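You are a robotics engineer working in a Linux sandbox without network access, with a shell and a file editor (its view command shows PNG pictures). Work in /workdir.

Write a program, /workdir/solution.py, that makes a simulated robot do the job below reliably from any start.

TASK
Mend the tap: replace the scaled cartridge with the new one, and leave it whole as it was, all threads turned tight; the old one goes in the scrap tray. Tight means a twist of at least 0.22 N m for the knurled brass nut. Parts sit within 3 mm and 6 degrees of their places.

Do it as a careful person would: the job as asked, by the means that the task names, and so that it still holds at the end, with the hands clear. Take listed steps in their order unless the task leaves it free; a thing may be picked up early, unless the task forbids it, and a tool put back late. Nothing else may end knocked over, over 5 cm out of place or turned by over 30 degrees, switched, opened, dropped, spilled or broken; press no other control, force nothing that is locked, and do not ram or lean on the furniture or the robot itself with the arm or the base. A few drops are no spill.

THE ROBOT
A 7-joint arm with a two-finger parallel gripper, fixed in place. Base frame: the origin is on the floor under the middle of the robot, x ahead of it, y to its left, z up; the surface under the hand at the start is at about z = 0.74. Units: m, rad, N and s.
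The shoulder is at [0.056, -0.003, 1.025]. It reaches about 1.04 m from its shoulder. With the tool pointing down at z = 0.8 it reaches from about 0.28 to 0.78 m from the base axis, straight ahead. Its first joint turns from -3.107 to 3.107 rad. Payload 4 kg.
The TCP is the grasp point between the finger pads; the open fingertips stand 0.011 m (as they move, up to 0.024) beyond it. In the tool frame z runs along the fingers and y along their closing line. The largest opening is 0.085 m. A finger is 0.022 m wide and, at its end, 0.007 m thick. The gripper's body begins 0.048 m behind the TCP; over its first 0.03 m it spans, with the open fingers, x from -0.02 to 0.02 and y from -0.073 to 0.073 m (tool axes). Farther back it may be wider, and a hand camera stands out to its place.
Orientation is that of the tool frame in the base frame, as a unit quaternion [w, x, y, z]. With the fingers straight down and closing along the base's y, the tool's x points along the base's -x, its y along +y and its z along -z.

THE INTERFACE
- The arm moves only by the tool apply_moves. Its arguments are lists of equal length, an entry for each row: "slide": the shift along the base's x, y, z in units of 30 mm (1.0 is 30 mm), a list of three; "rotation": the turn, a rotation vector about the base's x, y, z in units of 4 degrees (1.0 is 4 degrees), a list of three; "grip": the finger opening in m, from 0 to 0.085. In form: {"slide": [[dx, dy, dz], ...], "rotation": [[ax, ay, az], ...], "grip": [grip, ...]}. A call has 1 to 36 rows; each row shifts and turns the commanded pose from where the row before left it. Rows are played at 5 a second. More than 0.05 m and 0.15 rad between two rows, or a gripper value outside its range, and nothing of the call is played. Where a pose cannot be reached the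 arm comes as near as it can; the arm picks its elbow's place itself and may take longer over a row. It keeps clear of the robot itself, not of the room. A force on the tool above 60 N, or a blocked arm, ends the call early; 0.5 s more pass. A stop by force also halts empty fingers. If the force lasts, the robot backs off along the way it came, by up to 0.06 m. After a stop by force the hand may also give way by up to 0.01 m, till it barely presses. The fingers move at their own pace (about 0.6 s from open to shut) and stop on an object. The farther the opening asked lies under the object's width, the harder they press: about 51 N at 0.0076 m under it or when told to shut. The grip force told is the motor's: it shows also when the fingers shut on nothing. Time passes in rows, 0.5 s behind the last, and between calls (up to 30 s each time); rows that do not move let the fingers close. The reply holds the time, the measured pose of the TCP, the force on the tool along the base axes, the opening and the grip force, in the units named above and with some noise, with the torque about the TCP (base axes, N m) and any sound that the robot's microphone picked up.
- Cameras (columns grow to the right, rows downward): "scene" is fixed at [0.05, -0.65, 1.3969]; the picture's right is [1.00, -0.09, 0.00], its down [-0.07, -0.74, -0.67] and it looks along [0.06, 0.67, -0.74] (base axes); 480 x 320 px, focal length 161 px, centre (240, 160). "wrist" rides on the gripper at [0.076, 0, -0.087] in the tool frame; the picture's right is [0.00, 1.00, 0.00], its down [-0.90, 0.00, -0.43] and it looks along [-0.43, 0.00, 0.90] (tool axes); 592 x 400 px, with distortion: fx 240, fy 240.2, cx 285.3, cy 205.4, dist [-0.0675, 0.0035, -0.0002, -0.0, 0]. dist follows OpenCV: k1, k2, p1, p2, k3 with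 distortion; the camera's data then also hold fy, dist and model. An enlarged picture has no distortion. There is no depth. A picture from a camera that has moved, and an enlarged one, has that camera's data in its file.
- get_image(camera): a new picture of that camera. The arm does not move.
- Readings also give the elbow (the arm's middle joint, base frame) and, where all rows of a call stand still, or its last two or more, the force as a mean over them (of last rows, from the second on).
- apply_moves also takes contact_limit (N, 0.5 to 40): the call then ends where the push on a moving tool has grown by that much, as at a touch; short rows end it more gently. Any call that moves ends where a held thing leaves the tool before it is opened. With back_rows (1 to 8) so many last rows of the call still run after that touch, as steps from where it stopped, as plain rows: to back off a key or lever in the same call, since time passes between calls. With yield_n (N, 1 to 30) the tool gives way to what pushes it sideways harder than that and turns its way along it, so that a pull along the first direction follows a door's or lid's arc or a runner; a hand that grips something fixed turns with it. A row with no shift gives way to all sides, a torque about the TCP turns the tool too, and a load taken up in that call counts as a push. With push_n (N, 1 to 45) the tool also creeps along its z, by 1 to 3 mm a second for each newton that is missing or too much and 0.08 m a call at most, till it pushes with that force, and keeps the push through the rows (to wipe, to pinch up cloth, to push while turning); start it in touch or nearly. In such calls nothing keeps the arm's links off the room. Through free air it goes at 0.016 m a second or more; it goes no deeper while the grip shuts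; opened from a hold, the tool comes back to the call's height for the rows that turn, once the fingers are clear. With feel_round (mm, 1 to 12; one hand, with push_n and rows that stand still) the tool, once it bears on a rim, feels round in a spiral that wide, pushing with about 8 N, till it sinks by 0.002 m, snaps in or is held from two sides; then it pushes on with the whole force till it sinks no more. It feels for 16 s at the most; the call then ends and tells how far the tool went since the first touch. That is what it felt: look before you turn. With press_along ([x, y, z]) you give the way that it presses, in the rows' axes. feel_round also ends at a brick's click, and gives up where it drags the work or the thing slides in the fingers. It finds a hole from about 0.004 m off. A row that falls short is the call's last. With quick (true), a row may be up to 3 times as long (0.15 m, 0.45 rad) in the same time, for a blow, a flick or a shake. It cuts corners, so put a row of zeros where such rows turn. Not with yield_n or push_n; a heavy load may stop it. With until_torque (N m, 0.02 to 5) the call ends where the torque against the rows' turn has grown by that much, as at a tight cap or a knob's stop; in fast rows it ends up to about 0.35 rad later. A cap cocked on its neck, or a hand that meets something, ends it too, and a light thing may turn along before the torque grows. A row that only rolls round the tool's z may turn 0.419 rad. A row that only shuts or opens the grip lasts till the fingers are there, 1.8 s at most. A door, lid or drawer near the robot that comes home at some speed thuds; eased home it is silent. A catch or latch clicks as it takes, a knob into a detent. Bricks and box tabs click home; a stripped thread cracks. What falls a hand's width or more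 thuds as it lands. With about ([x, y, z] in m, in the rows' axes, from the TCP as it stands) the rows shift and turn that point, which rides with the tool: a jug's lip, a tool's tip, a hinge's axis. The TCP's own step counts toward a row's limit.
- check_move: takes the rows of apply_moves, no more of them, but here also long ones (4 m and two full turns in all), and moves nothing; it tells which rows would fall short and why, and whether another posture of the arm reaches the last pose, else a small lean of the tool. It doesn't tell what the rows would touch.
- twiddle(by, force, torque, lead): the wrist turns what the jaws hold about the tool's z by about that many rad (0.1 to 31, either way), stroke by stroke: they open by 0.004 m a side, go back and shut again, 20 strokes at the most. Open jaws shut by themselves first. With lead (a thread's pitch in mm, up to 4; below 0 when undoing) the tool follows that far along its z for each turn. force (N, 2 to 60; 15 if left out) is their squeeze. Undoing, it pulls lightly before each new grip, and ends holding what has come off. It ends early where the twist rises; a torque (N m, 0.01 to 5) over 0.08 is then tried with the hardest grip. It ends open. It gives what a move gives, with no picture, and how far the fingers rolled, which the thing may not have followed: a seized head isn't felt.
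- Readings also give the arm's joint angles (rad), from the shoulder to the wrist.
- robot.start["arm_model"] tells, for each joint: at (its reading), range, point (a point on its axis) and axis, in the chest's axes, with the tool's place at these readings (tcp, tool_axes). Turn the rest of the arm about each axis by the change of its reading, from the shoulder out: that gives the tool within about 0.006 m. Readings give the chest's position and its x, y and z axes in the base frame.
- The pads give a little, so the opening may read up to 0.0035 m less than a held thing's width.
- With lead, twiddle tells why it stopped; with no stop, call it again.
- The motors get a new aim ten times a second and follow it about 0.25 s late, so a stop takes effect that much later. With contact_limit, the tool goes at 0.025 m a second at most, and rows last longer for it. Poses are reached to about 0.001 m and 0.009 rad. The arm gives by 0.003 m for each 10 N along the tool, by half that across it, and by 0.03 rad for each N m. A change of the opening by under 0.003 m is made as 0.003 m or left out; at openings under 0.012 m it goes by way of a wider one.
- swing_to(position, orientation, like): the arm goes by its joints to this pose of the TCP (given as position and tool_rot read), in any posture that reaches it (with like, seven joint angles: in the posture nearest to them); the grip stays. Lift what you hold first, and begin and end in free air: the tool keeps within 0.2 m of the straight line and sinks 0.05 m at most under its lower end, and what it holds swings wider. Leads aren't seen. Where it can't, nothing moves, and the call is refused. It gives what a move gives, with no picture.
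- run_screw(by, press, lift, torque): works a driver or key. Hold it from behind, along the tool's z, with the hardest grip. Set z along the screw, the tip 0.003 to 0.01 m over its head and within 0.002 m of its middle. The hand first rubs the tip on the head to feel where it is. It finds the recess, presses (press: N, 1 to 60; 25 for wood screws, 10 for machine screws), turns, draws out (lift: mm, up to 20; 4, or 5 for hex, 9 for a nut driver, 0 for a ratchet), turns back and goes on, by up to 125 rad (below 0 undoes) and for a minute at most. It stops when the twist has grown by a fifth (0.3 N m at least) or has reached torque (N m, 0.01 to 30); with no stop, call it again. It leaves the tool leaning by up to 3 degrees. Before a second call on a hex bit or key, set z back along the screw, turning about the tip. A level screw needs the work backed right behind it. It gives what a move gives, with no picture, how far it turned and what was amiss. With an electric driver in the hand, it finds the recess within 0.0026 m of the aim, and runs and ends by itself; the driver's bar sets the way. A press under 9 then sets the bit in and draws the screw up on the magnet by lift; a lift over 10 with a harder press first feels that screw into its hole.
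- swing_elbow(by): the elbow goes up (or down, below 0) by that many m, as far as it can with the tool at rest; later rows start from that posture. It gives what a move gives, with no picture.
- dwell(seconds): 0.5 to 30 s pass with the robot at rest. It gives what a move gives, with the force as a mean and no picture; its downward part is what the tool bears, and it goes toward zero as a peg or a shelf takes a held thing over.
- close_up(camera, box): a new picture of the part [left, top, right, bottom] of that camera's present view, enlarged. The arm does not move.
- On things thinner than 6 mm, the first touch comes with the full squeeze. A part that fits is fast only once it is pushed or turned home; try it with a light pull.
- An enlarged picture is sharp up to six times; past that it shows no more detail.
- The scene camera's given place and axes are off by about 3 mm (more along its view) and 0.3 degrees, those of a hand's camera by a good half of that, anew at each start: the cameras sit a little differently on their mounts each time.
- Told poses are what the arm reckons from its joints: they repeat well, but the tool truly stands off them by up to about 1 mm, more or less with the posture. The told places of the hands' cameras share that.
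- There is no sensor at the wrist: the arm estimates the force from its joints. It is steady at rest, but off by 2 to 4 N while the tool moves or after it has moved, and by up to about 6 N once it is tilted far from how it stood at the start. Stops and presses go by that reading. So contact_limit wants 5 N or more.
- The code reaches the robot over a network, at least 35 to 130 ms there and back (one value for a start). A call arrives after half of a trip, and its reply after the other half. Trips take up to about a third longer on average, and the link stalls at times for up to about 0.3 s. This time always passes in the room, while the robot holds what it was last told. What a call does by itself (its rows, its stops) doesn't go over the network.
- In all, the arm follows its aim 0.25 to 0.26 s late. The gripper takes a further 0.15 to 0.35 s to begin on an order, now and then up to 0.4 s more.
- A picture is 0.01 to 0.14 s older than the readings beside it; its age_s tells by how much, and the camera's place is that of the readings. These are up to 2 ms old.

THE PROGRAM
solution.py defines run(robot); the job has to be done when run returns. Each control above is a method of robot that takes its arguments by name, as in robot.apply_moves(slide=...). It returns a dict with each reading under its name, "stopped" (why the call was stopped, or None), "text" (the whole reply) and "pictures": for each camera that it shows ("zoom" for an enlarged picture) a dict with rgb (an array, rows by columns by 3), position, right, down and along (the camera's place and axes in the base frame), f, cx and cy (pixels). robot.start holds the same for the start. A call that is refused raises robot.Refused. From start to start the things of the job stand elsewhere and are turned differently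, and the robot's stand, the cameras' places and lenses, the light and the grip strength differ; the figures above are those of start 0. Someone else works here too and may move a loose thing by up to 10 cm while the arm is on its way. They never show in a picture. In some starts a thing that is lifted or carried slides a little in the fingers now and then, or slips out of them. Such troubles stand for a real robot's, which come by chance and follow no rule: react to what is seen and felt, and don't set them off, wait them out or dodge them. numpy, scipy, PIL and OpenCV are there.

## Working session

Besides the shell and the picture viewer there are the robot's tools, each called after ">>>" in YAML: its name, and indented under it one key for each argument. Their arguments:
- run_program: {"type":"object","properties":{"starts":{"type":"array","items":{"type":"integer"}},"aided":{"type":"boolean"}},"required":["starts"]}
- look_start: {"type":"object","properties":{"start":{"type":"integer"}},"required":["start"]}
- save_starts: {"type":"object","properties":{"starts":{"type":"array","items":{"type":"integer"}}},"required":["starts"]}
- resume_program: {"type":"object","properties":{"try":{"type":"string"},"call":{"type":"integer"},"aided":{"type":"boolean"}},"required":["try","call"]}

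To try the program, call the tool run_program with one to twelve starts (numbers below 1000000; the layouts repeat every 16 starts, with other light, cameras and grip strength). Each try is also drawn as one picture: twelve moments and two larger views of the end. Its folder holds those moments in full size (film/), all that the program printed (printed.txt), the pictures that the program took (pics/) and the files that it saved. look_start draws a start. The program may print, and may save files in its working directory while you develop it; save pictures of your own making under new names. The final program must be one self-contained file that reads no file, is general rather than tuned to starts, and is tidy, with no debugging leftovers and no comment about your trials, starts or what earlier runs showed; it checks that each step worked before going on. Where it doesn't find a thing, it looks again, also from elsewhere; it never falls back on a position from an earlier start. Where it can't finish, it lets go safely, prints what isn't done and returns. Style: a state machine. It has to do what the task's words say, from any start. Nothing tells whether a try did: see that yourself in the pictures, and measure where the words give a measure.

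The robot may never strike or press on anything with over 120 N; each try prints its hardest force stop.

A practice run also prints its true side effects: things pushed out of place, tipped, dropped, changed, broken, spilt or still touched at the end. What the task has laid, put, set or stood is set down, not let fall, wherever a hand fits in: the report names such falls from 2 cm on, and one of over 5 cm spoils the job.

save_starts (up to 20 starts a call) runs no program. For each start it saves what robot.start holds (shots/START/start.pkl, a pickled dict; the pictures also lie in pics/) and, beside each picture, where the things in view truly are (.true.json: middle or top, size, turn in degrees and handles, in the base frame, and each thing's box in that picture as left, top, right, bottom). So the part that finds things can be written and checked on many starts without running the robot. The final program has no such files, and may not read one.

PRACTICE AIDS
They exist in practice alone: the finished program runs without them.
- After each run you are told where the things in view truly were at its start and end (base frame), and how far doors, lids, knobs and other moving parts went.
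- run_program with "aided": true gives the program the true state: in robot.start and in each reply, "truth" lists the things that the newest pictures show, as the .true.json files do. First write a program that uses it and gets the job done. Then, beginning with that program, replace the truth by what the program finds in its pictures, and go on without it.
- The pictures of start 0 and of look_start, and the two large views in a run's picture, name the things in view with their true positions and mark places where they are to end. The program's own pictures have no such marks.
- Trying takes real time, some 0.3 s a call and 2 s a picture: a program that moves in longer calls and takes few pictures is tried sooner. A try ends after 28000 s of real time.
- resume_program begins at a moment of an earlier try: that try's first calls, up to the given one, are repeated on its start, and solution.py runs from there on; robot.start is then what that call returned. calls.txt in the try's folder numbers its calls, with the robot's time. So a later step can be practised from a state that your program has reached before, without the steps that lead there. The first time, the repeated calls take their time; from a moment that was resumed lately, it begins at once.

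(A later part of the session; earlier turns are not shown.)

```bash
cd /workdir && cat src/f_eyes.py src/f_grips.py dev/tail.py dev/inj.py
```

```text
class Eyes:
    """Takes the pictures, and knows how the hand camera really sits on its mount."""

    def __init__(self, robot, arm):
        self.robot, self.arm = robot, arm
        self.mount = np.zeros(6)
        self.first = View(robot.start["pictures"]["wrist"], arm.pose, arm.gap)
        self.offset = flat(carry(np.linalg.inv(arm.pose), self.first.eye))

    def view(self, picture):
        return View(picture, self.arm.pose, self.arm.gap, self.mount)

    def scene(self):
        return View(self.robot.get_image(camera="scene")["pictures"]["scene"])

    def wide(self):
        return self.view(self.robot.get_image(camera="wrist")["pictures"]["wrist"])

    def close(self, point, half):
        """An enlarged view that reaches about `half` to either side of a point."""
        self.arm.settle()
        point = carry(self.first.tool @ np.linalg.inv(self.arm.pose), point)
        size = np.array(self.first.rgb.shape[1::-1], float)
        box = size * np.clip(2 * half / MM * self.first.scale(point) / size[1], 1 / 6, 1)
        corner = np.clip(self.first.project(point) - box / 2, 0, size - box)
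        reply = self.robot.close_up(camera="wrist", box=[int(b) for b in (*corner, *(corner + box))])
        return self.view(reply["pictures"]["zoom"])

    def calibrate(self, views, pose):
        """Fits the tap's block and the camera's mount together, from views at several yaws."""
        def place(x):
            for view in views:
                view.remount(x[3:])
            return upright(pose[:3, 3] + [x[0], x[1], 0], yaw_of(pose) + x[2])

        for each in views:
            each.posts = [(*pose[:2, 3], 0.028, BENCH + TAP_TOP)]
        freedom = np.array([10 * MM, 10 * MM, 5 * DEG] + [3 * MM] * 3 + [0.2 * DEG] * 3)
        x, share = fit_edges(views, BLOCK, place, freedom, windows=(7, 5, 3, 2, 1, 0.6, 0.6))
        self.mount = x[3:]
        return place(x), share

    def blobs(self, view, colour, z, smallest, largest, bridge=0.01):
        """Patches of a colour on the bench within the arm's reach, the largest first."""
        plan = Plan(view, self.arm.shoulder, 1.05, BENCH + z)
        if colour == "chrome":
            mask = plan.busy | ~plan.bench
        else:
            mask = colour_mask(plan.rgb, colour)
        if colour != "red":
            mask &= ~ndimage.binary_dilation(colour_mask(plan.rgb, "red"), iterations=3)
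        return [blob for blob in plan.blobs(mask, smallest, largest, bridge)
                if 0.2 < self.arm.radius(blob[0]) < 1.0]


# ---------------------------------------------------------------------------- the bench

class Bench:
    """What stands where, and where there is room."""

    def __init__(self, parts, arm):
        self.parts, self.arm = parts, arm
        self.tap = None
        self.tray = None
        self.plan = None
        self.bare = None    # cells of the plan that show the bench top
        self.clear = None   # distance from each cell to the clutter at the bench's far side
        self.used = []      # spots at which parts have been set down

    def seat(self, part):
        """The pose of a part that is fitted; a key lies opposite the spout."""
        return upright(self.tap[:3, 3] + UP * part.seat * MM, yaw_of(self.tap) + math.pi * part.keyed)

    def seats(self, part, pose):
        """Whether a part at this pose sits in its place on the tap."""
        off = np.linalg.inv(self.seat(part)) @ pose
        return (flat(off[:3, 3]) < 5 * MM and abs(off[2, 3]) < 8 * MM and tilt_of(off) < 12 * DEG
                and (not part.handle or abs(yaw_of(off)) < 15 * DEG))

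    def in_tray(self, point):
        return (np.abs(carry(np.linalg.inv(self.tray), point)[:2]) < TRAY_SIZE / 2).all()

    def tap_top(self):
        return BENCH + max([NECK_TOP] + [p.seat * MM + p.height for p in self.parts if p.place == "tap"])

    def chart(self, views):
        """Maps the bare bench that these views show."""
        plans = [Plan(view, self.tap[:3, 3], 0.6, BENCH) for view in views]
        self.plan = plans[0]
        self.bare = ndimage.median_filter(np.any([plan.bench for plan in plans], axis=0), 3)
        near = np.linalg.norm(self.plan.points[..., :2] - self.arm.shoulder[:2], axis=-1) < 0.45
        free = ndimage.binary_opening(self.bare, iterations=4) | near
        free |= ndimage.binary_closing(free, iterations=30) & ~np.any([plan.seen for plan in plans], axis=0)
        free = ndimage.binary_fill_holes(free)
        self.clear = (ndimage.distance_transform_edt(free) - ndimage.distance_transform_edt(~free)) * Plan.CELL

    def posts(self, but=None):
        """The tap and the parts, as upright posts (x, y, radius, top)."""
        posts = [(*self.tap[:2, 3], 0.026, BENCH + NECK_TOP - 0.012),
                 (*self.tap[:2, 3], 0.022, BENCH + NECK_TOP)]
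        posts += [(*carry(self.tap, [x, 0, 0])[:2], 0.016, BENCH + SPOUT_TOP)
                  for x in np.linspace(0.035, SPOUT_LENGTH - 0.012, 5)]
        for part in self.parts:
            if part is not but and part.place == "tap":
                posts += list(part.posts(self.seat(part)))
            elif part is not but and part.pose is not None:
                posts += list(part.posts(part.pose))
        return np.array(posts)

    def boxes(self):
        """The block, its clamp plate and the tray's floor and walls: (pose, half sizes, top)."""
        a, b = TRAY_SIZE / 2 - 0.004
        walls = [((s * a, 0, 0), (0.004, b)) for s in (-1, 1)] + [((0, s * b, 0), (a, 0.004)) for s in (-1, 1)]
        return ([(self.tap, (0.05, 0.075), BLOCK_TOP * MM), (self.tap, (0.03, 0.11), 0.004),
                 (self.tray, (a, b), TRAY_FLOOR)]
                + [(self.tray @ frame(middle), half, TRAY_RIM) for middle, half in walls])

    def room(self, centres, radii, but):
        """The least distance from each set of spheres to what stands on the bench, but one part."""
        def distance(apart, top):
            return np.hypot(np.maximum(apart, 0), np.maximum(centres[..., 2] - top, 0))

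        least = np.inf
        for x, y, radius, top in self.posts(but):
            apart = np.hypot(centres[..., 0] - x, centres[..., 1] - y) - radius
            least = np.minimum(least, distance(apart, top))
        for pose, half, top in self.boxes():
            apart = np.maximum(np.abs(carry(np.linalg.inv(pose), centres)[..., :2]) - half, 0)
            least = np.minimum(least, distance(np.linalg.norm(apart, axis=-1), BENCH + top))
        return (least - radii).min(axis=-1)

    def room_from_clutter(self, centres, radii):
        cells = np.rint((centres - self.plan.corner)[..., :2] / Plan.CELL).astype(int)
        column, row = np.moveaxis(np.clip(cells, 0, len(self.clear) - 1), -1, 0)
        return (self.clear[row, column] - radii).min(axis=-1)

    def is_open(self, point):
        """Whether a point lies on the open bench, or at least at the edge of it."""
        return self.room_from_clutter(point[None], 0) > -0.035

    def spots(self):
        """Bare places not used so far; roomy ones near the tap and the robot come first."""
        room = ndimage.distance_transform_edt(self.bare)[::8, ::8].ravel() * Plan.CELL
        points = self.plan.points[::8, ::8].reshape(-1, 3)
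        for spot in self.used:
            room = np.minimum(room, np.linalg.norm(points - spot, axis=1) - 0.03)
        radii = np.linalg.norm(points[:, :2] - self.arm.shoulder[:2], axis=1)
        cost = (np.linalg.norm(points - self.tap[:3, 3], axis=1) + 3 * np.maximum(0.09 - room, 0)
                + 2 * np.maximum(np.abs(radii - 0.52) - 0.08, 0))
        usable = (room > 0.05) & (radii > 0.34) & (radii < 0.66)
        return points[usable][np.argsort(cost[usable])]


# ---------------------------------------------------------------------------- grips

PLAY = 0.02             # how much wider than a fallen part the fingers open
RELEASE = 0.01          # and how much wider to let it go
RETREAT = 0.1           # how far the hand then draws back
PAD_MIDDLE = 0.009      # from the fingertip


def pad_middle(gap):
    return UP * (fingertip(gap) - PAD_MIDDLE)


def hand_spheres(*gaps):
    """The hand at these openings as spheres in the tool frame: their centres and their radii."""
    half = [(0.078, 0.008, -0.094, 0.019)]
    for gap in np.minimum(gaps, WIDE_OPEN):
        y, tip = gap / 2, fingertip(gap)
        half += [(x, y + out, tip, 0) for x in (-0.011, 0, 0.011) for out in (0, 0.007)]
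        half += [(x, y + 0.005, tip - 0.016, 0.005) for x in (-0.006, 0.006)]
        half += [(0, y + 0.012, tip - 0.032, 0.012), (0, y + 0.014, tip - 0.052, 0.016),
                 (0, 0.044 + 0.08 * gap, -0.075, 0.022)]
    spheres = np.array(half + [(x, -y, z, r) for x, y, z, r in half] + [(0, 0, -0.097, 0.052)]
                       + [(0, 0, z, 0.048) for z in (-0.15, -0.2, -0.25, -0.3, -0.34)])
    return spheres[:, :3], spheres[:, 3]


def carry_each(poses, points):
    return points @ poses[:, :3, :3].transpose(0, 2, 1) + poses[:, None, :3, 3]


def plain_grip(part, pose, yaw, lean=0.0):
    """The hand's pose that holds an upright part in the usual way."""
    tips = (pose[:3, 3] + UP * (part.hold * MM + 0.011 * abs(math.sin(lean)))
            - heading(yaw) * 0.0095 * math.sin(lean))
    return hand_at(tips, yaw, lean) @ frame(-UP * fingertip(part.width * MM))


def grips_along(half, width):
    """The hand's poses all round a pinch, and how much of its line of touch each has on the pads."""
    hands, covers = [], []
    for swing, offset in itertools.product(np.arange(0, 360, 5) * DEG,
                                           np.linspace(-1, 1, 15) * (half + PAD_MIDDLE)):
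        line = np.linspace(-half, half, 20) - offset
        across, depth = line * math.sin(swing), PAD_MIDDLE + line * math.cos(swing)
        cover = 2 * half * np.mean((np.abs(across) < 0.0105) & (depth > 0.001) & (depth < 0.035))
        if cover > 0.004:
            hands.append(hand_at(UP * offset, 0, swing) @ frame(-pad_middle(width)))
            covers.append(cover)
    return np.array(hands), np.array(covers)


def nearest_upright(part, hands, width):
    """How near to upright each hand pose (in the part's frame) can bring the part on the bench.
    Gives which way is up in the part's frame as it touches, and the angle by which the hand can then
    roll it on between the pads, by going lower."""
    centres, radii = hand_spheres(width, width + RELEASE)
    tilts = np.arange(0, 181, 3) * DEG
    back = -hands[:, :3, 2] * [1, 1, 0] + [1e-9, 0, 0]
    back /= np.linalg.norm(back, axis=1, keepdims=True)
    ups = np.cos(tilts)[:, None] * UP + np.sin(tilts)[:, None] * back[:, None]
    pads = (ups * carry_each(hands, pad_middle(width)[None])).sum(axis=-1)
    hang = pads - (ups @ carry_each(hands, centres).transpose(0, 2, 1) - radii).min(axis=-1)
    height = pads - (ups @ part.skin.T).min(axis=-1)
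    steps, steady = np.arange(len(tilts)), np.searchsorted(tilts, part.steady)
    rolls = np.logical_and.accumulate((np.gradient(height, tilts, axis=1) > 5 * MM) | (steps <= steady), axis=1)
    ends = np.where(rolls, np.minimum(steps, steady), steps)
    floor = np.take_along_axis(height, ends, axis=1) - hang
    best = np.arange(len(hands)), np.minimum(floor, 3 * MM).argmax(axis=1)
    return ups[best], (tilts - tilts[ends])[best]


def fallen_grips(part, bench):
    """Grips on a part that lies anyhow, as (hand pose, width). First come those that have room,
    hold it well, and can set it down nearest to upright."""
    options = []
    for pinch, half, width in part.pinches():
        hands, covers = grips_along(half, width)
        hands = pinch @ hands
        centres, radii = hand_spheres(width, width + PLAY)
        placed = carry_each(part.pose @ hands, centres)
        floor = (placed[..., 2] - radii).min(axis=1) - BENCH
        keep = (floor > 1.5 * MM) & ((part.pose @ hands)[:, 2, 2] < -0.15)
        hands, covers, placed, floor = hands[keep], covers[keep], placed[keep], floor[keep]
        body = radii > 0.013
        own = np.array([(cdist(each, part.skin).min(axis=1) - radii[body]).min()
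                        for each in carry_each(hands, centres[body])])
        room = bench.room(placed, radii, part)
        ups, rolls = nearest_upright(part, hands, width)
        tilts = np.arccos(ups[:, 2])
        leans = np.arccos(np.clip([-(part.pose @ hands)[:, 2, 2], -(ups * hands[:, :3, 2]).sum(1)], -1, 1))
        merits = (np.minimum(covers / 0.012, 1) + np.minimum(room / 0.008, 1.5)
                  + np.minimum(floor / 0.01, 0.5) + np.minimum(bench.room_from_clutter(placed, radii) / 0.03, 0)
                  - 3 * (tilts - rolls > part.steady + 4 * DEG) - tilts / (35 * DEG)
                  - 0.3 * (leans ** 2).sum(axis=0))
        options += [(merit, part.pose @ hand, width)
                    for merit, hand, free in zip(merits, hands, (room > MM) & (own > MM)) if free]
    return [option[1:] for option in sorted(options, key=lambda option: -option[0])]


# ======================= development logging (not part of the final program)
import pickle, traceback, builtins, time as _time
_trace=open('trace.txt','w')
def print(*a,**k):
    if 'file' in k: return builtins.print(*a,**k)
    builtins.print(*a,file=_trace,flush=True); builtins.print(*a)
def note(*a): builtins.print(*a,file=_trace,flush=True)
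_STD=('time_s','position','tool_rot','ft_force','moment','finger_gap','grasp_force','joint angles','elbow','chest position','chest axes','mean force','stops so far',"joints allow a turn about the tool's z of")
_NAMES={'lever':'lever','dome':'dome','limit ring':'ring','nut':'nut','old cartridge':'scaled','new cartridge':'new'}
class _Spy:
    def __init__(s,r): s._r=r; s.start=r.start; s.Refused=r.Refused; s.n=0; s.truth=None; s.t=0; s.log=open('log.txt','w')
    def __getattr__(s,k):
        f=getattr(s._r,k)
        def g(**kw):
            s.n+=1; r=f(**kw)
            if r.get('truth'): s.truth=r['truth']
            if 'position' in r:
                s.t=r['time_s']; extra=[l for l in r['text'].split('\n') if l.split(':')[0] not in _STD]
                o={a:b for a,b in kw.items() if a not in('slide','rotation','grip')}
                d=np.sum(kw['slide'],0)*30 if 'slide' in kw else np.zeros(3)
                print(s.n,k,o or '','d %.1f %.1f %.1f'%tuple(d),'p %.1f %.1f %.1f'%tuple(np.array(r['position'])*1e3),'F',*r['ft_force'],'M',*r['moment'],'g %.1f'%(r['finger_gap']*1e3),'j3 %.2f'%r['joint angles'][2],*extra,file=s.log,flush=True)
                for l in extra:
                    if 'heard' in l or 'left the tool' in l or 'out of reach' in l or (k=='twiddle' and 'stopped' in l) or 'feel_round' in kw or 'above 60' in l: note('     #%d'%s.n,l[:150],'Fz',r['ft_force'][2])
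            return r
        return g
def _ps(p): return '(%.1f %.1f %.1f) y%.1f t%.1f'%(*(p[:3,3]*1e3),yaw_of(p)/DEG,tilt_of(p)/DEG)
_count=[0]
def _truth(part):
    for t in _spy.truth or []:
        if _NAMES.get(part.name,'?') in t['name'] and 'centre' in t: return 'T(%.0f %.0f %.0f) y%.0f t%s'%(t['centre'][0]*1e3,t['centre'][1]*1e3,t['foot_top_z'][0]*1e3,t['yaw']+(90 if part.keyed else -90),t['tilt'])
    return ''
def _save(kind,view,part,near,pose,share,extra=None):
    _count[0]+=1; name='v%02d_%s_%s'%(_count[0],kind,part.name.split()[0])
    im=np.ascontiguousarray(view.picture['rgb'][:,:,::-1])
    pickle.dump(dict(picture={k:v for k,v in view.picture.items() if k!='rgb'},png=cv2.imencode('.png',im)[1],tool=view.tool,gap=view.gap,mount=_job.eyes.mount,part=part.name,near=near,pose=pose,share=share,extra=extra,truth=_spy.truth),open(name+'.pkl','wb'))
    return name
_fs,_fh=find_standing,find_held
def find_standing(view,part,near,spread):
    pose,share=_fs(view,part,near,spread); n=_save('stand',view,part,near,pose,share,spread)
    note('   ',n,_ps(pose),'%.2f'%share,_truth(part)); return pose,share
def find_held(view,part,near,slack):
    pose,share=_fh(view,part,near,slack); n=_save('held',view,part,near,pose,share,slack)
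    d=view.tool[:3,:3].T@(pose[:3,3]-near[:3,3])*1e3
    note('   ',n,_ps(pose),'d %.1f %.1f %.1f'%tuple(d),'%.2f'%share,_truth(part)); return pose,share
_ff=find_fallen
def find_fallen(views,part,near,hints):
    pose,share=_ff(views,part,near,hints)
    for v in views: n=_save('fallen',v,part,near,pose,share,dict(hints=hints,posts=v.posts,tap=_job.bench.tap,tray=_job.bench.tray))
    (print if share>0.4 else note)('   ',n,'near',np.round(near*1e3),_ps(pose),'%.2f'%share,_truth(part)); return pose,share
_gr=Arm.grasp
def _grasp(self,pose,width):
    r=_gr(self,pose,width)
    if _job.part.place=='fallen':
        a=hand_angles(self.pose); loc=np.linalg.inv(pose)@self.pose
        print('    grasp',r,'w %.1f gap %.1f twist %.0f lean %.0f roll %.0f'%(width*1e3,self.gap*1e3,wrap(a[0]-self.inward(self.position))/DEG,a[1]/DEG,a[2]/DEG),'pinch',np.round(carry(loc,UP*(fingertip(width)-PAD_MIDDLE))*1e3))
        _save('grasp',_job.eyes.wide(),_job.part,pose,pose,0)
    return r
Arm.grasp=_grasp
_sd=Job.bring_over
def _setd(self,pose):
    a=hand_angles(self.hand_for(pose))
    (print if self.part.place=='fallen' else note)('    set down #%d'%_spy.n,_ps(pose),'r %.2f twist %.0f lean %.0f roll %.0f'%(self.arm.radius(pose[:3,3]),wrap(a[0]-self.arm.inward(pose[:3,3]))/DEG,a[1]/DEG,a[2]/DEG))
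    _sd(self,pose)
Job.bring_over=_setd
_fi=Arm.fingers
def _fing(self,o):
    if _job.part.place=='lost' and abs(o-self.width-RELEASE)<1e-6:
        _spy.truth=None; _save('down',_job.eyes.wide(),_job.part,_job.part.pose,_job.part.pose,0); print('    release',_truth(_job.part))
    _fi(self,o)
Arm.fingers=_fing
_pr=Job.feel_round
def _fr(self): _pr(self); print('feel',self.part.name,self.arm.reading.get('the tool went since the first touch'))
Job.feel_round=_fr
def _wrap(name):
    f=getattr(Job,name)
    def g(self,*a,**k):
        note('%s %s #%d %.0fs'%(name,self.part.name if self.steps else '',_spy.n,_spy.t)); r=f(self,*a,**k)
        if name=='measure_tap': note('    tap',_ps(self.bench.tap),'mount',np.round(self.eyes.mount[:3]*1e3,1),np.round(self.eyes.mount[3:]/DEG,2))
        if name=='map_bench':
            note('    tray',_ps(self.bench.tray)); b=self.bench; cv2.imwrite('map.png',np.hstack([b.bare*255,np.clip(b.clear*2000,0,255)]).astype(np.uint8))
        if name=='unscrew': note('    tap',_ps(self.bench.tap))
        return r
    g.__name__=name; setattr(Job,name,g)
for _n in ('survey','measure_tap','unscrew','grip_fitted','park','scrap','pick','fit','screw_on','press_home','recover','withdraw','map_bench','locate','take_fallen','stand_up'): _wrap(_n)
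def run(robot):
    global _spy,_job
    _spy=_Spy(robot); _job=Job(_spy)
    try:
        if '_setup' in globals(): _setup(_job)
        _job.run()
    except Exception: traceback.print_exc(file=__import__('sys').stdout)
    print('END %.0fs'%_spy.t,_spy.n,'calls; steps left',len(_job.steps))
# dev only: opens the fingers in the middle of some carries
import random
SALT=2; COUNT=3; CHOICE=[('dome','bench'),('lever','bench'),('old cartridge','tray'),('dome','tap'),('nut','bench')]
_plan={}
def _setup(job):
    random.seed(int(abs(job.arm.position[0])*1e5)+int(job.eyes.first.rgb.sum())%1000+SALT)
    events=CHOICE or [(p.name,g) for p,g in job.steps]
    for e in random.sample(events,min(COUNT,len(events))): _plan[e]=random.randint(4,26)
    print('PLAN',_plan)
_play=Arm.play
def _play2(self,poses,**o):
    key=(_job.part.name,_job.goal)
    if key in _plan and self.held is not None and _job.part.place=='hand' and not o and np.abs(poses[-1]-self.aim).max()>1e-4:
        n=_plan[key]; low=poses[-1][2,3]<self.aim[2,3]-0.02
        if low: n=min(n,len(poses)//3)
        if n<len(poses):
            del _plan[key]; path=[self.aim]+poses[:n+3]; rows=self.rows(path)
            rows['grip']=[self.opening if k<n else min(self.width+0.012,WIDE_OPEN) for k in range(len(path)-1)]
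            self.take(self.robot.apply_moves(**rows)); self.aim=path[-1]; self.shift(np.zeros(3),rest=1)
            print('INJECT',key,np.round(path[min(n+2,len(path)-1)][:3,3]*1e3))
            raise Trouble('injected slip')
        _plan[key]-=len(poses)
    return _play(self,poses,**o)
Arm.play=_play2
```

```bash
cd /workdir && for s in 3 8 0 5; do echo "== $s"; cat runs/033_start$s/printed.txt | cut -c1-190; done
```

```text
== 3
PLAN {('old cartridge', 'tray'): 15, ('dome', 'tap'): 6, ('lever', 'bench'): 4}
    v03_fallen_new near [ 548. -396.  765.] (552.5 -393.7 739.8) y0.0 t0.3 0.70 T(554 -393 740) y7 t0
INJECT ('lever', 'bench') [ 443. -364.  924.]
lever, park: injected slip
    v13_fallen_lever near [ 616. -147.  765.] (632.9 -120.3 739.7) y121.2 t1.2 0.46 T(615 -92 740) y-240 t0
    v16_fallen_lever near [ 633. -121.  751.] (636.8 -118.2 746.2) y116.1 t21.6 0.42 T(615 -92 740) y-240 t0
    v40_fallen_lever near [621. -88. 765.] (633.0 -120.2 742.7) y119.7 t5.2 0.46 T(615 -92 740) y-240 t0
    v43_fallen_lever near [ 632. -121.  754.] (631.2 -120.9 740.9) y119.8 t0.9 0.47 T(615 -92 740) y-240 t0
INJECT ('old cartridge', 'tray') [ 191. -572.  892.]
old cartridge, scrap: injected slip
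    v51_fallen_old near [ 193. -584.  765.] (191.2 -583.2 742.7) y-0.0 t0.2 0.62 T(192 -584 744) y-76 t0
INJECT ('dome', 'tap') [ 612. -238.  821.]
dome, fit: injected slip
    v66_fallen_dome near [ 612. -240.  765.] (611.0 -233.3 739.3) y0.0 t0.3 0.74 T(611 -233 740) y-193 t0
feel lever [-0.0004, 0.0006, 0.0003]
END 1079s 513 calls; steps left 0
== 8
PLAN {('old cartridge', 'tray'): 17, ('nut', 'bench'): 20, ('dome', 'tap'): 11}
    v03_fallen_new near [ 588. -343.  765.] (590.5 -340.6 740.0) y-0.0 t0.0 0.75 T(591 -340 740) y73 t0
INJECT ('nut', 'bench') [ 525. -259.  855.]
nut, park: injected slip
    v10_fallen_nut near [ 525. -258.  765.] (543.1 -263.3 740.6) y-166.3 t0.8 0.75 T(543 -264 740) y-33 t0
INJECT ('old cartridge', 'tray') [ 260. -643.  892.]
old cartridge, scrap: injected slip
    v17_fallen_old near [ 314. -651.  765.] (288.1 -653.3 760.3) y17.7 t77.3 0.54 T(325 -645 741) y-44 t77
INJECT ('dome', 'tap') [ 270. -497.  868.]
dome, fit: injected slip
    v37_fallen_dome near [ 310. -559.  765.] (297.7 -537.8 773.4) y69.1 t110.1 0.40 T(290 -555 728) y72 t110
    v49_fallen_dome near [ 452. -523.  815.] (457.5 -520.5 809.7) y102.8 t6.8 0.46 T(290 -555 728) y72 t110
dome, take_fallen: the hand cannot get at it
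    v58_fallen_dome near [ 310. -559.  765.] (297.6 -537.4 771.9) y69.1 t110.2 0.48 T(290 -555 728) y72 t110
    grasp True w 54.0 gap 53.4 twist -52 lean -31 roll -13 pinch [-1.  1. 14.]
    set down #442 (156.3 -546.4 745.6) y-140.6 t12.0 r 0.55 twist -45 lean 68 roll -0
    release T(159 -549 738) y25 t12
    v63_fallen_dome near [ 160. -545.  765.] (157.7 -550.1 739.0) y0.0 t0.6 0.56 T(158 -550 740) y22 t0
dome, pick: it is no longer where it was
    v68_fallen_dome near [ 158. -550.  765.] (203.4 -528.2 740.2) y76.6 t5.3 0.49 T(204 -525 740) y22 t0
    v71_fallen_dome near [ 204. -526.  759.] (203.9 -525.2 739.8) y0.0 t0.9 0.57 T(204 -525 740) y22 t0
END 1210s 579 calls; steps left 0
== 0
PLAN {('dome', 'bench'): 7, ('dome', 'tap'): 25, ('nut', 'bench'): 15}
    v03_fallen_new near [ 328. -443.  765.] (324.4 -443.3 740.4) y-0.0 t0.3 0.77 T(323 -442 740) y149 t0
INJECT ('dome', 'bench') [ 472. -397.  924.]
dome, park: injected slip
    v07_fallen_dome near [ 490. -376.  765.] (450.8 -385.7 773.6) y134.9 t85.7 0.42 T(479 -206 732) y-188 t110
    v13_fallen_dome near [ 490. -177.  765.] (459.9 -204.8 771.5) y179.8 t109.9 0.48 T(479 -206 732) y-188 t110
    v16_fallen_dome near [ 478. -207.  765.] (459.9 -204.9 771.2) y170.9 t110.1 0.46 T(479 -206 732) y-188 t110
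    grasp True w 54.0 gap 53.9 twist 31 lean -37 roll 27 pinch [-0.  1. -6.]
    set down #127 (380.2 -284.7 766.1) y23.9 t75.0 r 0.43 twist 0 lean 0 roll -0
    release T(427 -320 740) y58 t180
    v24_fallen_dome near [ 412. -309.  766.] (426.5 -320.7 778.2) y180.0 t179.7 0.80 T(427 -320 740) y58 t180
    grasp True w 54.0 gap 53.7 twist 130 lean -55 roll -0 pinch [ 1. -1.  7.]
    set down #169 (220.2 -412.7 762.6) y66.3 t57.0 r 0.44 twist 45 lean 68 roll -0
    release T(225 -414 733) y-3 t53
    v32_fallen_dome near [ 268. -442.  767.] (277.1 -442.9 778.5) y69.3 t179.8 0.80 T(225 -414 733) y-3 t53
    grasp True w 54.0 gap 53.7 twist -136 lean -55 roll -0 pinch [-1.  2.  8.]
    set down #210 (460.2 -156.7 762.6) y-171.6 t57.0 r 0.43 twist -60 lean 68 roll 0
    release T(467 -209 726) y71 t132
    v40_fallen_dome near [ 464. -201.  783.] (465.3 -195.1 779.1) y93.1 t132.1 0.61 T(467 -209 726) y71 t132
dome, take_fallen: the hand has met something
    v43_fallen_dome near [ 465. -195.  765.] (465.2 -195.0 778.2) y93.1 t132.0 0.57 T(467 -209 726) y71 t132
    grasp True w 54.0 gap 53.9 twist 111 lean 53 roll 11 pinch [1. 0. 9.]
    set down #272 (124.2 -492.7 753.5) y5.2 t30.0 r 0.50 twist -75 lean -50 roll 0
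    release T(132 -489 737) y-144 t30
    v48_fallen_dome near [ 124. -492.  765.] (100.4 -500.5 738.9) y-0.0 t0.2 0.62 T(101 -500 740) y-161 t0
    v51_fallen_dome near [ 100. -500.  758.] (100.6 -499.7 739.2) y-154.3 t0.6 0.67 T(101 -500 740) y-161 t0
INJECT ('nut', 'bench') [ 453. -453.  887.]
nut, lift_off: injected slip
    v57_fallen_nut near [ 453. -453.  871.] (452.2 -453.2 844.8) y27.7 t18.0 0.82 T(455 -452 835) y-144 t18
    grasp True w 49.0 gap 48.8 twist 61 lean 2 roll 1 pinch [ 1. -0. 20.]
    set down #363 (620.2 -348.7 740.0) y-17.0 t0.0 r 0.66 twist 0 lean 20 roll -0
    release T(624 -351 740) y-186 t1
    v62_fallen_nut near [ 623. -351.  765.] (623.2 -351.8 740.1) y75.8 t0.4 0.81 T(624 -351 740) y-186 t0
INJECT ('dome', 'tap') [ 336. -469.  924.]
dome, fit: injected slip
    v83_fallen_dome near [ 299. -391.  765.] (308.0 -398.4 778.2) y-13.8 t179.7 0.82 T(309 -398 740) y-50 t180
    grasp True w 54.0 gap 53.7 twist -104 lean -55 roll -0 pinch [-1. -1.  7.]
    set down #606 (76.2 -604.7 761.8) y-73.9 t54.0 r 0.60 twist -30 lean 71 roll 0
    release T(72 -607 736) y-239 t46
    v88_fallen_dome near [  80. -595.  765.] (87.4 -574.0 739.4) y-138.7 t3.4 0.59 T(86 -574 740) y-219 t0
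feel lever [-0.0009, 0.0, -0.0002]
END 1492s 712 calls; steps left 0
== 5
PLAN {('old cartridge', 'tray'): 21, ('dome', 'bench'): 5, ('nut', 'bench'): 6}
    v03_fallen_new near [ 641. -322.  765.] (644.8 -320.7 739.8) y0.0 t0.7 0.52 T(646 -320 740) y13 t0
INJECT ('dome', 'bench') [ 449. -447.  924.]
dome, lift_off: injected slip
dome, recover: it found no way there; nothing moved
    v07_fallen_dome near [ 453. -453.  871.] (453.2 -453.5 829.5) y135.3 t1.5 0.52 T(453 -452 829) y-231 t0
INJECT ('nut', 'bench') [ 432. -404.  924.]
nut, park: injected slip
    v16_fallen_nut near [ 455. -392.  767.] (450.8 -385.0 763.5) y134.6 t91.9 0.50 
nut, take_fallen: the hand cannot get at it
    v19_fallen_nut near [ 451. -385.  765.] (449.8 -385.7 766.9) y132.6 t90.6 0.42 
    v37_fallen_nut near [ 454. -453.  815.] (453.4 -452.2 832.6) y135.3 t4.9 0.41 
nut, locate: it is not to be seen
nut, unscrew: the fingers have not got it
nut, locate: it is not to be seen
Not done: nut to the bench, old cartridge to the tray, new cartridge to the tap, nut to the tap, limit ring to the tap, dome to the tap, lever to the tap
END 999s 470 calls; steps left 7
```

```bash
cd /workdir && grep -h "_fallen_" runs/03[123]_*/trace.txt runs/02[6-9]_*/trace.txt runs/030_*/trace.txt 2>/dev/null | grep -v fallen_new | awk '{$1=$1};1' | cut -c1-150 | head -150; cat dev/t14.py
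```

```text
v07_fallen_dome near [ 597. -396. 765.] (614.7 -383.0 740.8) y0.0 t0.3 0.59 T(615 -384 740) y-199 t0
v13_fallen_nut near [ 514. -290. 765.] (514.0 -290.4 765.0) y0.0 t0.0 0.00 T(417 -417 837) y-31 t0
v16_fallen_nut near [ 590. -414. 765.] (590.0 -414.4 765.0) y0.0 t0.0 0.00 T(417 -417 837) y-31 t0
v19_fallen_nut near [ 418. -416. 871.] (417.1 -416.6 835.9) y138.4 t0.3 0.62 T(417 -417 837) y-31 t0
v22_fallen_nut near [ 417. -417. 845.] (417.1 -416.5 836.4) y0.0 t0.2 0.72 T(417 -417 837) y-31 t0
v07_fallen_lever near [ 583. -501. 765.] (553.8 -445.7 781.3) y-65.3 t158.0 0.23 T(570 -471 729) y-240 t172
v10_fallen_lever near [ 453. -523. 871.] (455.1 -520.6 850.6) y136.8 t8.7 0.39 T(570 -471 729) y-240 t172
v13_fallen_lever near [ 453. -523. 815.] (461.6 -514.1 817.0) y153.6 t108.1 0.28 T(570 -471 729) y-240 t172
v16_fallen_lever near [ 404. -408. 765.] (404.0 -407.5 765.0) y0.0 t0.0 0.00 T(570 -471 729) y-240 t172
v19_fallen_lever near [ 263. -477. 765.] (268.4 -420.3 764.5) y-136.8 t99.3 0.01 T(570 -471 729) y-240 t172
v22_fallen_lever near [ 902. -466. 765.] (882.4 -470.5 767.1) y163.4 t89.7 0.31 T(570 -471 729) y-240 t172
v25_fallen_lever near [ -74. -382. 765.] (-33.0 -417.4 779.6) y-125.8 t86.2 0.27 T(570 -471 729) y-240 t172
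v28_fallen_lever near [ 566. -460. 765.] (553.7 -440.8 765.7) y-58.2 t166.7 0.55 T(570 -471 729) y-240 t172
v33_fallen_lever near [ 306. -421. 765.] (299.9 -411.1 743.3) y9.0 t1.2 0.58 T(332 -406 740) y10 t0
v37_fallen_dome near [ 453. -523. 871.] (449.5 -519.6 834.6) y0.1 t4.3 0.36 T(453 -523 829) y-223 t0
v40_fallen_dome near [ 453. -523. 815.] (451.6 -523.1 852.6) y135.0 t145.6 0.40 T(453 -523 829) y-223 t0
v43_fallen_dome near [ 259. -481. 765.] (305.9 -428.9 780.1) y108.0 t97.5 0.25 T(453 -523 829) y-223 t0
v46_fallen_dome near [ 638. -702. 765.] (609.8 -707.3 764.9) y-144.5 t77.4 0.44 T(453 -523 829) y-223 t0
v49_fallen_dome near [ 594. -717. 769.] (585.3 -662.7 764.9) y-30.0 t63.7 0.46 T(453 -523 829) y-223 t0
v53_fallen_dome near [ 585. -663. 765.] (633.3 -681.3 773.0) y-32.4 t115.3 0.43 T(453 -523 829) y-223 t0
v56_fallen_dome near [ 619. -672. 765.] (592.3 -677.5 758.4) y-30.1 t61.3 0.44 T(453 -523 829) y-223 t0
v59_fallen_dome near [ 661. -567. 765.] (686.7 -596.2 778.1) y-32.4 t111.9 0.41 T(453 -523 829) y-223 t0
v62_fallen_dome near [ 821. -1023. 765.] (752.6 -1005.4 772.5) y-152.9 t101.3 0.36 T(453 -523 829) y-223 t0
v65_fallen_dome near [ 769. -997. 769.] (737.9 -955.4 791.7) y-142.9 t104.8 0.33 T(453 -523 829) y-223 t0
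v68_fallen_dome near [ 741. -709. 765.] (682.8 -681.1 768.3) y52.5 t89.3 0.43 T(453 -523 829) y-223 t0
v71_fallen_dome near [ 694. -666. 769.] (688.3 -622.9 779.3) y-65.5 t55.2 0.37 T(453 -523 829) y-223 t0
v74_fallen_dome near [ 453. -523. 871.] (437.8 -529.1 827.5) y19.0 t23.8 0.40 T(453 -523 829) y-223 t0
v77_fallen_dome near [ 445. -526. 845.] (452.4 -523.3 836.3) y0.0 t1.6 0.53 T(453 -523 829) y-223 t0
v82_fallen_dome near [ 382. -305. 765.] (381.0 -305.9 740.3) y0.0 t0.2 0.64 T(381 -306 740) y-116 t0
v87_fallen_limit near [ 213. -549. 765.] (207.5 -550.8 740.9) y-18.1 t1.1 0.60 T(207 -551 740) y-22 t180
v92_fallen_nut near [ 563. -275. 765.] (553.7 -278.9 765.0) y-146.0 t90.1 0.60 T(560 -274 730) y-148 t90
v97_fallen_nut near [ 478. -243. 765.] (480.6 -246.0 740.7) y151.6 t0.5 0.79 T(480 -246 740) y-204 t0
v112_fallen_nut near [ 659. -569. 765.] (659.5 -569.2 765.0) y0.0 t0.0 0.00
v115_fallen_nut near [ 823. -1027. 765.] (798.1 -989.8 761.6) y-135.0 t100.5 0.25
v118_fallen_nut near [ 607. -649. 765.] (651.7 -630.8 783.1) y-24.8 t43.8 0.23
v121_fallen_nut near [ 743. -713. 765.] (689.7 -683.8 761.0) y-126.8 t95.7 0.31
v124_fallen_nut near [ 453. -523. 871.] (452.9 -530.3 840.9) y56.8 t26.7 0.28
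v127_fallen_nut near [ 453. -523. 815.] (450.2 -522.4 839.7) y90.0 t142.4 0.31
v130_fallen_nut near [ 408. -618. 765.] (385.3 -590.6 763.5) y46.2 t72.7 0.35
v133_fallen_nut near [ 391. -585. 766.] (383.5 -588.3 763.3) y46.3 t74.9 0.32
v136_fallen_nut near [ 661. -565. 765.] (661.5 -565.2 765.0) y0.0 t0.0 0.00
v139_fallen_nut near [ 819. -1021. 765.] (798.3 -991.6 764.2) y-134.8 t98.0 0.36
v142_fallen_nut near [ 805. -986. 763.] (790.0 -987.0 760.8) y54.0 t80.8 0.20
v145_fallen_nut near [ 603. -655. 765.] (603.5 -655.2 765.0) y0.0 t0.0 0.00
v148_fallen_nut near [ 547. -595. 765.] (512.1 -561.4 764.8) y133.8 t88.0 0.44
v151_fallen_nut near [ 506. -555. 765.] (487.4 -559.9 765.5) y127.9 t89.7 0.40
v154_fallen_nut near [ 453. -523. 871.] (444.2 -523.6 837.1) y0.1 t21.5 0.27
v157_fallen_nut near [ 453. -523. 815.] (452.2 -521.0 823.5) y154.4 t15.9 0.36
v160_fallen_nut near [ -77. -386. 765.] (-37.8 -423.5 790.7) y135.0 t86.4 0.28
v163_fallen_nut near [ 661. -565. 765.] (661.5 -565.2 765.0) y0.0 t0.0 0.00
v166_fallen_nut near [ 819. -1021. 765.] (795.5 -987.5 762.6) y-135.0 t99.1 0.25
v169_fallen_nut near [ 605. -651. 765.] (649.7 -633.0 785.2) y-12.4 t44.9 0.26
v172_fallen_nut near [ 547. -595. 765.] (517.7 -553.8 767.8) y140.0 t89.8 0.15
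v175_fallen_nut near [ 453. -523. 871.] (457.7 -526.1 862.6) y-77.1 t174.7 0.27
v178_fallen_nut near [ 453. -523. 815.] (451.1 -522.0 822.0) y154.6 t15.6 0.36
v07_fallen_lever near [ 558. -443. 765.] (560.9 -439.1 751.2) y106.4 t13.8 0.31 T(587 -375 731) y-227 t175
v10_fallen_lever near [ 560. -341. 765.] (562.7 -351.4 761.5) y-47.9 t169.6 0.53 T(587 -375 731) y-227 t175
v07_fallen_dome near [ 610. -393. 765.] (608.7 -393.7 777.9) y-180.0 t179.8 0.84 T(608 -393 740) y-124 t180
v12_fallen_dome near [ 269. -400. 765.] (322.8 -354.2 779.4) y41.5 t170.1 0.41 T(322 -354 740) y70 t180
v15_fallen_dome near [ 320. -356. 761.] (322.7 -354.2 777.8) y-124.6 t179.9 0.84 T(322 -354 740) y70 t180
v20_fallen_dome near [ 363. -265. 765.] (402.7 -234.4 780.6) y117.6 t90.1 0.20 T(377 -260 732) y-207 t54
v23_fallen_dome near [ 430. -259. 765.] (432.4 -240.4 778.1) y180.0 t179.5 0.77 T(377 -260 732) y-207 t54
v28_fallen_dome near [ 172. -476. 765.] (122.2 -536.4 766.8) y104.6 t30.0 0.30 T(121 -533 740) y-14 t180
v31_fallen_dome near [ 142. -543. 765.] (122.2 -533.5 777.9) y-180.0 t179.8 0.83 T(121 -533 740) y-14 t180
v36_fallen_dome near [ 444. -177. 765.] (481.6 -243.1 789.1) y-119.9 t115.6 0.18 T(457 -270 736) y41 t163
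v39_fallen_dome near [ 454. -287. 765.] (453.0 -266.6 777.8) y180.0 t179.6 0.86 T(457 -270 736) y41 t163
v44_fallen_dome near [509. -79. 765.] (514.4 -82.5 777.9) y-180.0 t179.7 0.74 T(514 -82 740) y-14 t180
v49_fallen_dome near [ 83. -542. 765.] (16.4 -563.9 774.5) y158.2 t129.7 0.19 T(-22 -578 738) y16 t94
v52_fallen_dome near [ 28. -567. 765.] (9.4 -560.9 778.3) y180.0 t179.4 0.78 T(-22 -578 738) y16 t94
v57_fallen_dome near [638. -61. 765.] (694.5 -11.9 779.0) y41.4 t177.7 0.65 T(694 -12 740) y56 t180
v60_fallen_dome near [694. -12. 760.] (694.5 -11.9 778.2) y180.0 t179.7 0.71 T(694 -12 740) y56 t180
v64_fallen_dome near [695. -12. 765.] (681.0 -48.7 763.5) y-179.9 t79.6 0.17 T(631 -40 740) y56 t180
v67_fallen_dome near [616. -63. 765.] (619.7 -45.9 778.1) y180.0 t179.7 0.76 T(631 -40 740) y56 t180
v72_fallen_dome near [ 188. -396. 765.] (130.3 -449.8 778.5) y-149.8 t155.5 0.29 T(131 -448 740) y-230 t180
v75_fallen_dome near [ 156. -453. 765.] (131.9 -448.4 778.0) y-180.0 t179.9 0.85 T(131 -448 740) y-230 t180
v11_fallen_nut near [ 557. -440. 765.] (557.4 -438.6 739.8) y-0.1 t1.0 0.67 T(559 -438 740) y-97 t0
v15_fallen_old near [ 213. -662. 765.] (247.7 -652.1 759.9) y-166.2 t78.0 0.63 T(213 -663 741) y-36 t78
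v43_fallen_lever near [ 489. -422. 765.] (503.6 -403.3 763.9) y151.3 t172.4 0.66 T(475 -387 731) y-28 t175
v46_fallen_lever near [ 502. -403. 753.] (503.7 -403.3 763.3) y151.7 t172.5 0.66 T(475 -387 731) y-28 t175
v51_fallen_lever near [ 155. -448. 765.] (168.8 -426.9 748.8) y47.0 t6.3 0.50 T(195 -399 740) y48 t0
v54_fallen_lever near [ 169. -426. 760.] (171.7 -426.6 741.0) y48.0 t4.4 0.52 T(195 -399 740) y48 t0
v07_fallen_dome near [ 490. -376. 765.] (450.8 -385.7 773.6) y134.9 t85.7 0.42 T(479 -206 732) y-188 t110
v10_fallen_dome near [ 437. -372. 775.] (425.8 -426.3 799.4) y-136.4 t131.2 0.39 T(479 -206 732) y-188 t110
v13_fallen_dome near [ 490. -177. 765.] (459.9 -204.8 771.5) y179.8 t109.9 0.48 T(479 -206 732) y-188 t110
v16_fallen_dome near [ 478. -207. 765.] (459.9 -204.9 771.2) y170.9 t110.1 0.46 T(479 -206 732) y-188 t110
v21_fallen_dome near [ 368. -273. 765.] (423.5 -318.2 778.3) y-38.2 t131.0 0.13 T(427 -320 740) y58 t180
v24_fallen_dome near [ 412. -309. 766.] (426.5 -320.7 778.2) y180.0 t179.7 0.80 T(427 -320 740) y58 t180
v29_fallen_dome near [ 210. -408. 765.] (273.6 -442.5 784.7) y-9.5 t161.6 0.24 T(225 -414 733) y-3 t53
v32_fallen_dome near [ 268. -442. 767.] (277.1 -442.9 778.5) y69.3 t179.8 0.80 T(225 -414 733) y-3 t53
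v37_fallen_dome near [ 460. -147. 765.] (465.7 -200.4 764.1) y-111.2 t6.0 0.39 T(467 -209 726) y71 t132
v40_fallen_dome near [ 464. -201. 783.] (465.3 -195.1 779.1) y93.1 t132.1 0.61 T(467 -209 726) y71 t132
v43_fallen_dome near [ 465. -195. 765.] (465.2 -195.0 778.2) y93.1 t132.0 0.57 T(467 -209 726) y71 t132
v48_fallen_dome near [ 124. -492. 765.] (100.4 -500.5 738.9) y-0.0 t0.2 0.62 T(101 -500 740) y-161 t0
v51_fallen_dome near [ 100. -500. 758.] (100.6 -499.7 739.2) y-154.3 t0.6 0.67 T(101 -500 740) y-161 t0
v57_fallen_nut near [ 453. -453. 871.] (452.2 -453.2 844.8) y27.7 t18.0 0.82 T(455 -452 835) y-144 t18
v62_fallen_nut near [ 623. -351. 765.] (623.2 -351.8 740.1) y75.8 t0.4 0.81 T(624 -351 740) y-186 t0
v77_fallen_dome near [ 363. -466. 765.] (384.3 -447.6 771.0) y-45.0 t93.5 0.35 T(309 -398 740) y-50 t180
v80_fallen_dome near [ 371. -434. 770.] (380.0 -449.6 783.1) y-45.0 t98.0 0.25 T(309 -398 740) y-50 t180
v83_fallen_dome near [ 299. -391. 765.] (308.0 -398.4 778.2) y-13.8 t179.7 0.82 T(309 -398 740) y-50 t180
v88_fallen_dome near [ 80. -595. 765.] (87.4 -574.0 739.4) y-138.7 t3.4 0.59 T(86 -574 740) y-219 t0
v07_fallen_lever near [ 467. -348. 765.] (401.5 -396.5 772.3) y-137.6 t83.7 0.36 T(615 -92 740) y-240 t0
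v10_fallen_lever near [ 394. -389. 773.] (389.0 -409.6 800.0) y-130.9 t85.1 0.27 T(615 -92 740) y-240 t0
v13_fallen_lever near [ 616. -147. 765.] (632.9 -120.3 739.7) y121.2 t1.2 0.46 T(615 -92 740) y-240 t0
v16_fallen_lever near [ 633. -121. 751.] (636.8 -118.2 746.2) y116.1 t21.6 0.42 T(615 -92 740) y-240 t0
v19_fallen_lever near [ 382. -453. 871.] (381.5 -452.7 844.4) y134.6 t8.8 0.32 T(615 -92 740) y-240 t0
v22_fallen_lever near [ 382. -453. 815.] (382.7 -454.2 870.4) y134.7 t4.5 0.25 T(615 -92 740) y-240 t0
v25_fallen_lever near [ 382. -454. 881.] (381.6 -452.4 844.4) y134.8 t7.9 0.34 T(615 -92 740) y-240 t0
v28_fallen_lever near [ 126. -464. 765.] (183.6 -518.9 764.2) y-144.2 t95.4 0.24 T(615 -92 740) y-240 t0
v31_fallen_lever near [ 176. -511. 763.] (205.2 -525.4 787.2) y-116.0 t75.7 0.26 T(615 -92 740) y-240 t0
v34_fallen_lever near [ 594. -644. 765.] (594.5 -605.0 779.8) y96.8 t110.0 0.26 T(615 -92 740) y-240 t0
v37_fallen_lever near [ 591. -595. 776.] (614.6 -568.2 782.6) y177.9 t101.6 0.33 T(615 -92 740) y-240 t0
v40_fallen_lever near [621. -88. 765.] (633.0 -120.2 742.7) y119.7 t5.2 0.46 T(615 -92 740) y-240 t0
v43_fallen_lever near [ 632. -121. 754.] (631.2 -120.9 740.9) y119.8 t0.9 0.47 T(615 -92 740) y-240 t0
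v51_fallen_old near [ 193. -584. 765.] (191.2 -583.2 742.7) y-0.0 t0.2 0.62 T(192 -584 744) y-76 t0
v66_fallen_dome near [ 612. -240. 765.] (611.0 -233.3 739.3) y0.0 t0.3 0.74 T(611 -233 740) y-193 t0
v07_fallen_dome near [ 453. -453. 871.] (453.2 -453.5 829.5) y135.3 t1.5 0.52 T(453 -452 829) y-231 t0
v13_fallen_nut near [ 423. -380. 765.] (461.1 -397.7 767.6) y-46.9 t93.4 0.38
v16_fallen_nut near [ 455. -392. 767.] (450.8 -385.0 763.5) y134.6 t91.9 0.50
v19_fallen_nut near [ 451. -385. 765.] (449.8 -385.7 766.9) y132.6 t90.6 0.42
v22_fallen_nut near [ 580. -213. 765.] (579.5 -213.3 765.0) y0.0 t0.0 0.00
v25_fallen_nut near [ 502. -295. 765.] (533.8 -279.6 765.6) y109.5 t121.7 0.19
v28_fallen_nut near [ 536. -287. 761.] (535.7 -287.1 760.8) y0.0 t0.0 0.00
v31_fallen_nut near [ 454. -453. 871.] (454.4 -454.4 829.4) y135.4 t6.9 0.39
v34_fallen_nut near [ 454. -453. 838.] (454.2 -454.5 830.0) y135.3 t6.8 0.37
v37_fallen_nut near [ 454. -453. 815.] (453.4 -452.2 832.6) y135.3 t4.9 0.41
v40_fallen_nut near [ 454. -453. 842.] (455.4 -452.6 835.9) y135.0 t8.3 0.35
v43_fallen_nut near [ 611. -140. 765.] (611.3 -140.1 765.0) y0.0 t0.0 0.00
v46_fallen_nut near [ 688. -748. 765.] (716.9 -801.6 773.6) y-122.1 t93.6 0.36
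v49_fallen_nut near [ 722. -794. 773.] (726.6 -808.3 768.9) y-126.4 t93.7 0.39
v52_fallen_nut near [ -47. -401. 765.] (-41.1 -438.6 789.4) y135.0 t81.5 0.27
v55_fallen_nut near [ -47. -432. 791.] (-22.9 -409.5 798.2) y-45.0 t99.8 0.34
v58_fallen_nut near [-133. -327. 765.] (-141.3 -375.6 767.5) y135.0 t80.2 0.26
v61_fallen_nut near [-148. -369. 769.] (-122.1 -357.1 762.6) y-45.0 t101.8 0.27
v64_fallen_nut near [ 454. -453. 871.] (454.0 -454.5 829.2) y135.3 t6.9 0.38
v67_fallen_nut near [ 454. -453. 838.] (453.3 -452.5 831.5) y135.3 t0.8 0.34
v70_fallen_nut near [ 582. -215. 765.] (581.5 -215.3 765.0) y0.0 t0.0 0.00
v73_fallen_nut near [ 502. -295. 765.] (534.4 -279.8 764.4) y120.0 t117.9 0.16
v76_fallen_nut near [ 538. -287. 760.] (538.1 -286.9 760.1) y0.0 t0.0 0.00
v79_fallen_nut near [ 980. -869. 765.] (979.5 -869.3 765.0) y0.0 t0.0 0.00
v82_fallen_nut near [ 454. -453. 815.] (454.6 -454.6 829.4) y135.3 t7.2 0.36
v85_fallen_nut near [ 609. -141. 765.] (609.0 -141.0 765.0) y0.0 t0.0 0.00
v88_fallen_nut near [ 689. -747. 765.] (698.9 -770.2 795.7) y-126.0 t97.1 0.34
v91_fallen_nut near [ 704. -763. 795.] (722.3 -809.0 771.9) y-126.4 t94.0 0.38
v94_fallen_nut near [ -42. -401. 765.] (0.7 -382.2 793.2) y-46.6 t92.5 0.33
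v97_fallen_nut near [ -6. -376. 793.] (50.8 -333.3 792.1) y-45.0 t100.9 0.34
v10_fallen_nut near [ 525. -258. 765.] (543.1 -263.3 740.6) y-166.3 t0.8 0.75 T(543 -264 740) y-33 t0
v14_fallen_old near [ 265. -651. 765.] (321.2 -643.7 767.7) y17.8 t101.7 0.36 T(325 -645 741) y-44 t77
v17_fallen_old near [ 314. -651. 765.] (288.1 -653.3 760.3) y17.7 t77.3 0.54 T(325 -645 741) y-44 t77
v31_fallen_dome near [ 272. -496. 765.] (291.6 -553.6 767.8) y104.9 t28.6 0.30 T(290 -555 728) y72 t110
v34_fallen_dome near [ 290. -545. 785.] (297.2 -538.5 773.9) y69.2 t107.5 0.34 T(290 -555 728) y72 t110
# re-runs find_fallen on saved triples: run:last_index ...
exec(open('/workdir/dev/off.py').read())
import types
for a in sys.argv[1:]:
    run,_,nums=a.partition(':')
    for n in map(int,nums.split(',')):
        L=[lv(glob.glob(f'runs/{run}/v{k:02d}_*.pkl')[0]) for k in (n-2,n-1,n)]
        V=[l[0] for l in L]; part,d=L[-1][1:]
        for v in V: v.posts=d['extra']['posts']
        b=Bench([],None); b.tap=d['extra']['tap']; seat=b.seat(part)
        hints=[seat, shifted(seat, UP * part.entry * MM)] * (flat(d['near'] - seat[:3, 3]) < 0.05)
        t=time.time(); pose,sh=find_fallen(V,part,d['near'],hints)
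        print(run,n,part.name,'was',ps(d['pose']),'%.2f'%d['share'],'now',ps(pose),'%.2f'%sh,'%.1fs'%(time.time()-t))
        mont([draw(v,[(part,pose)],f'/tmp/b{k}.png') for k,v in enumerate(V)],'pics/m.png')
```

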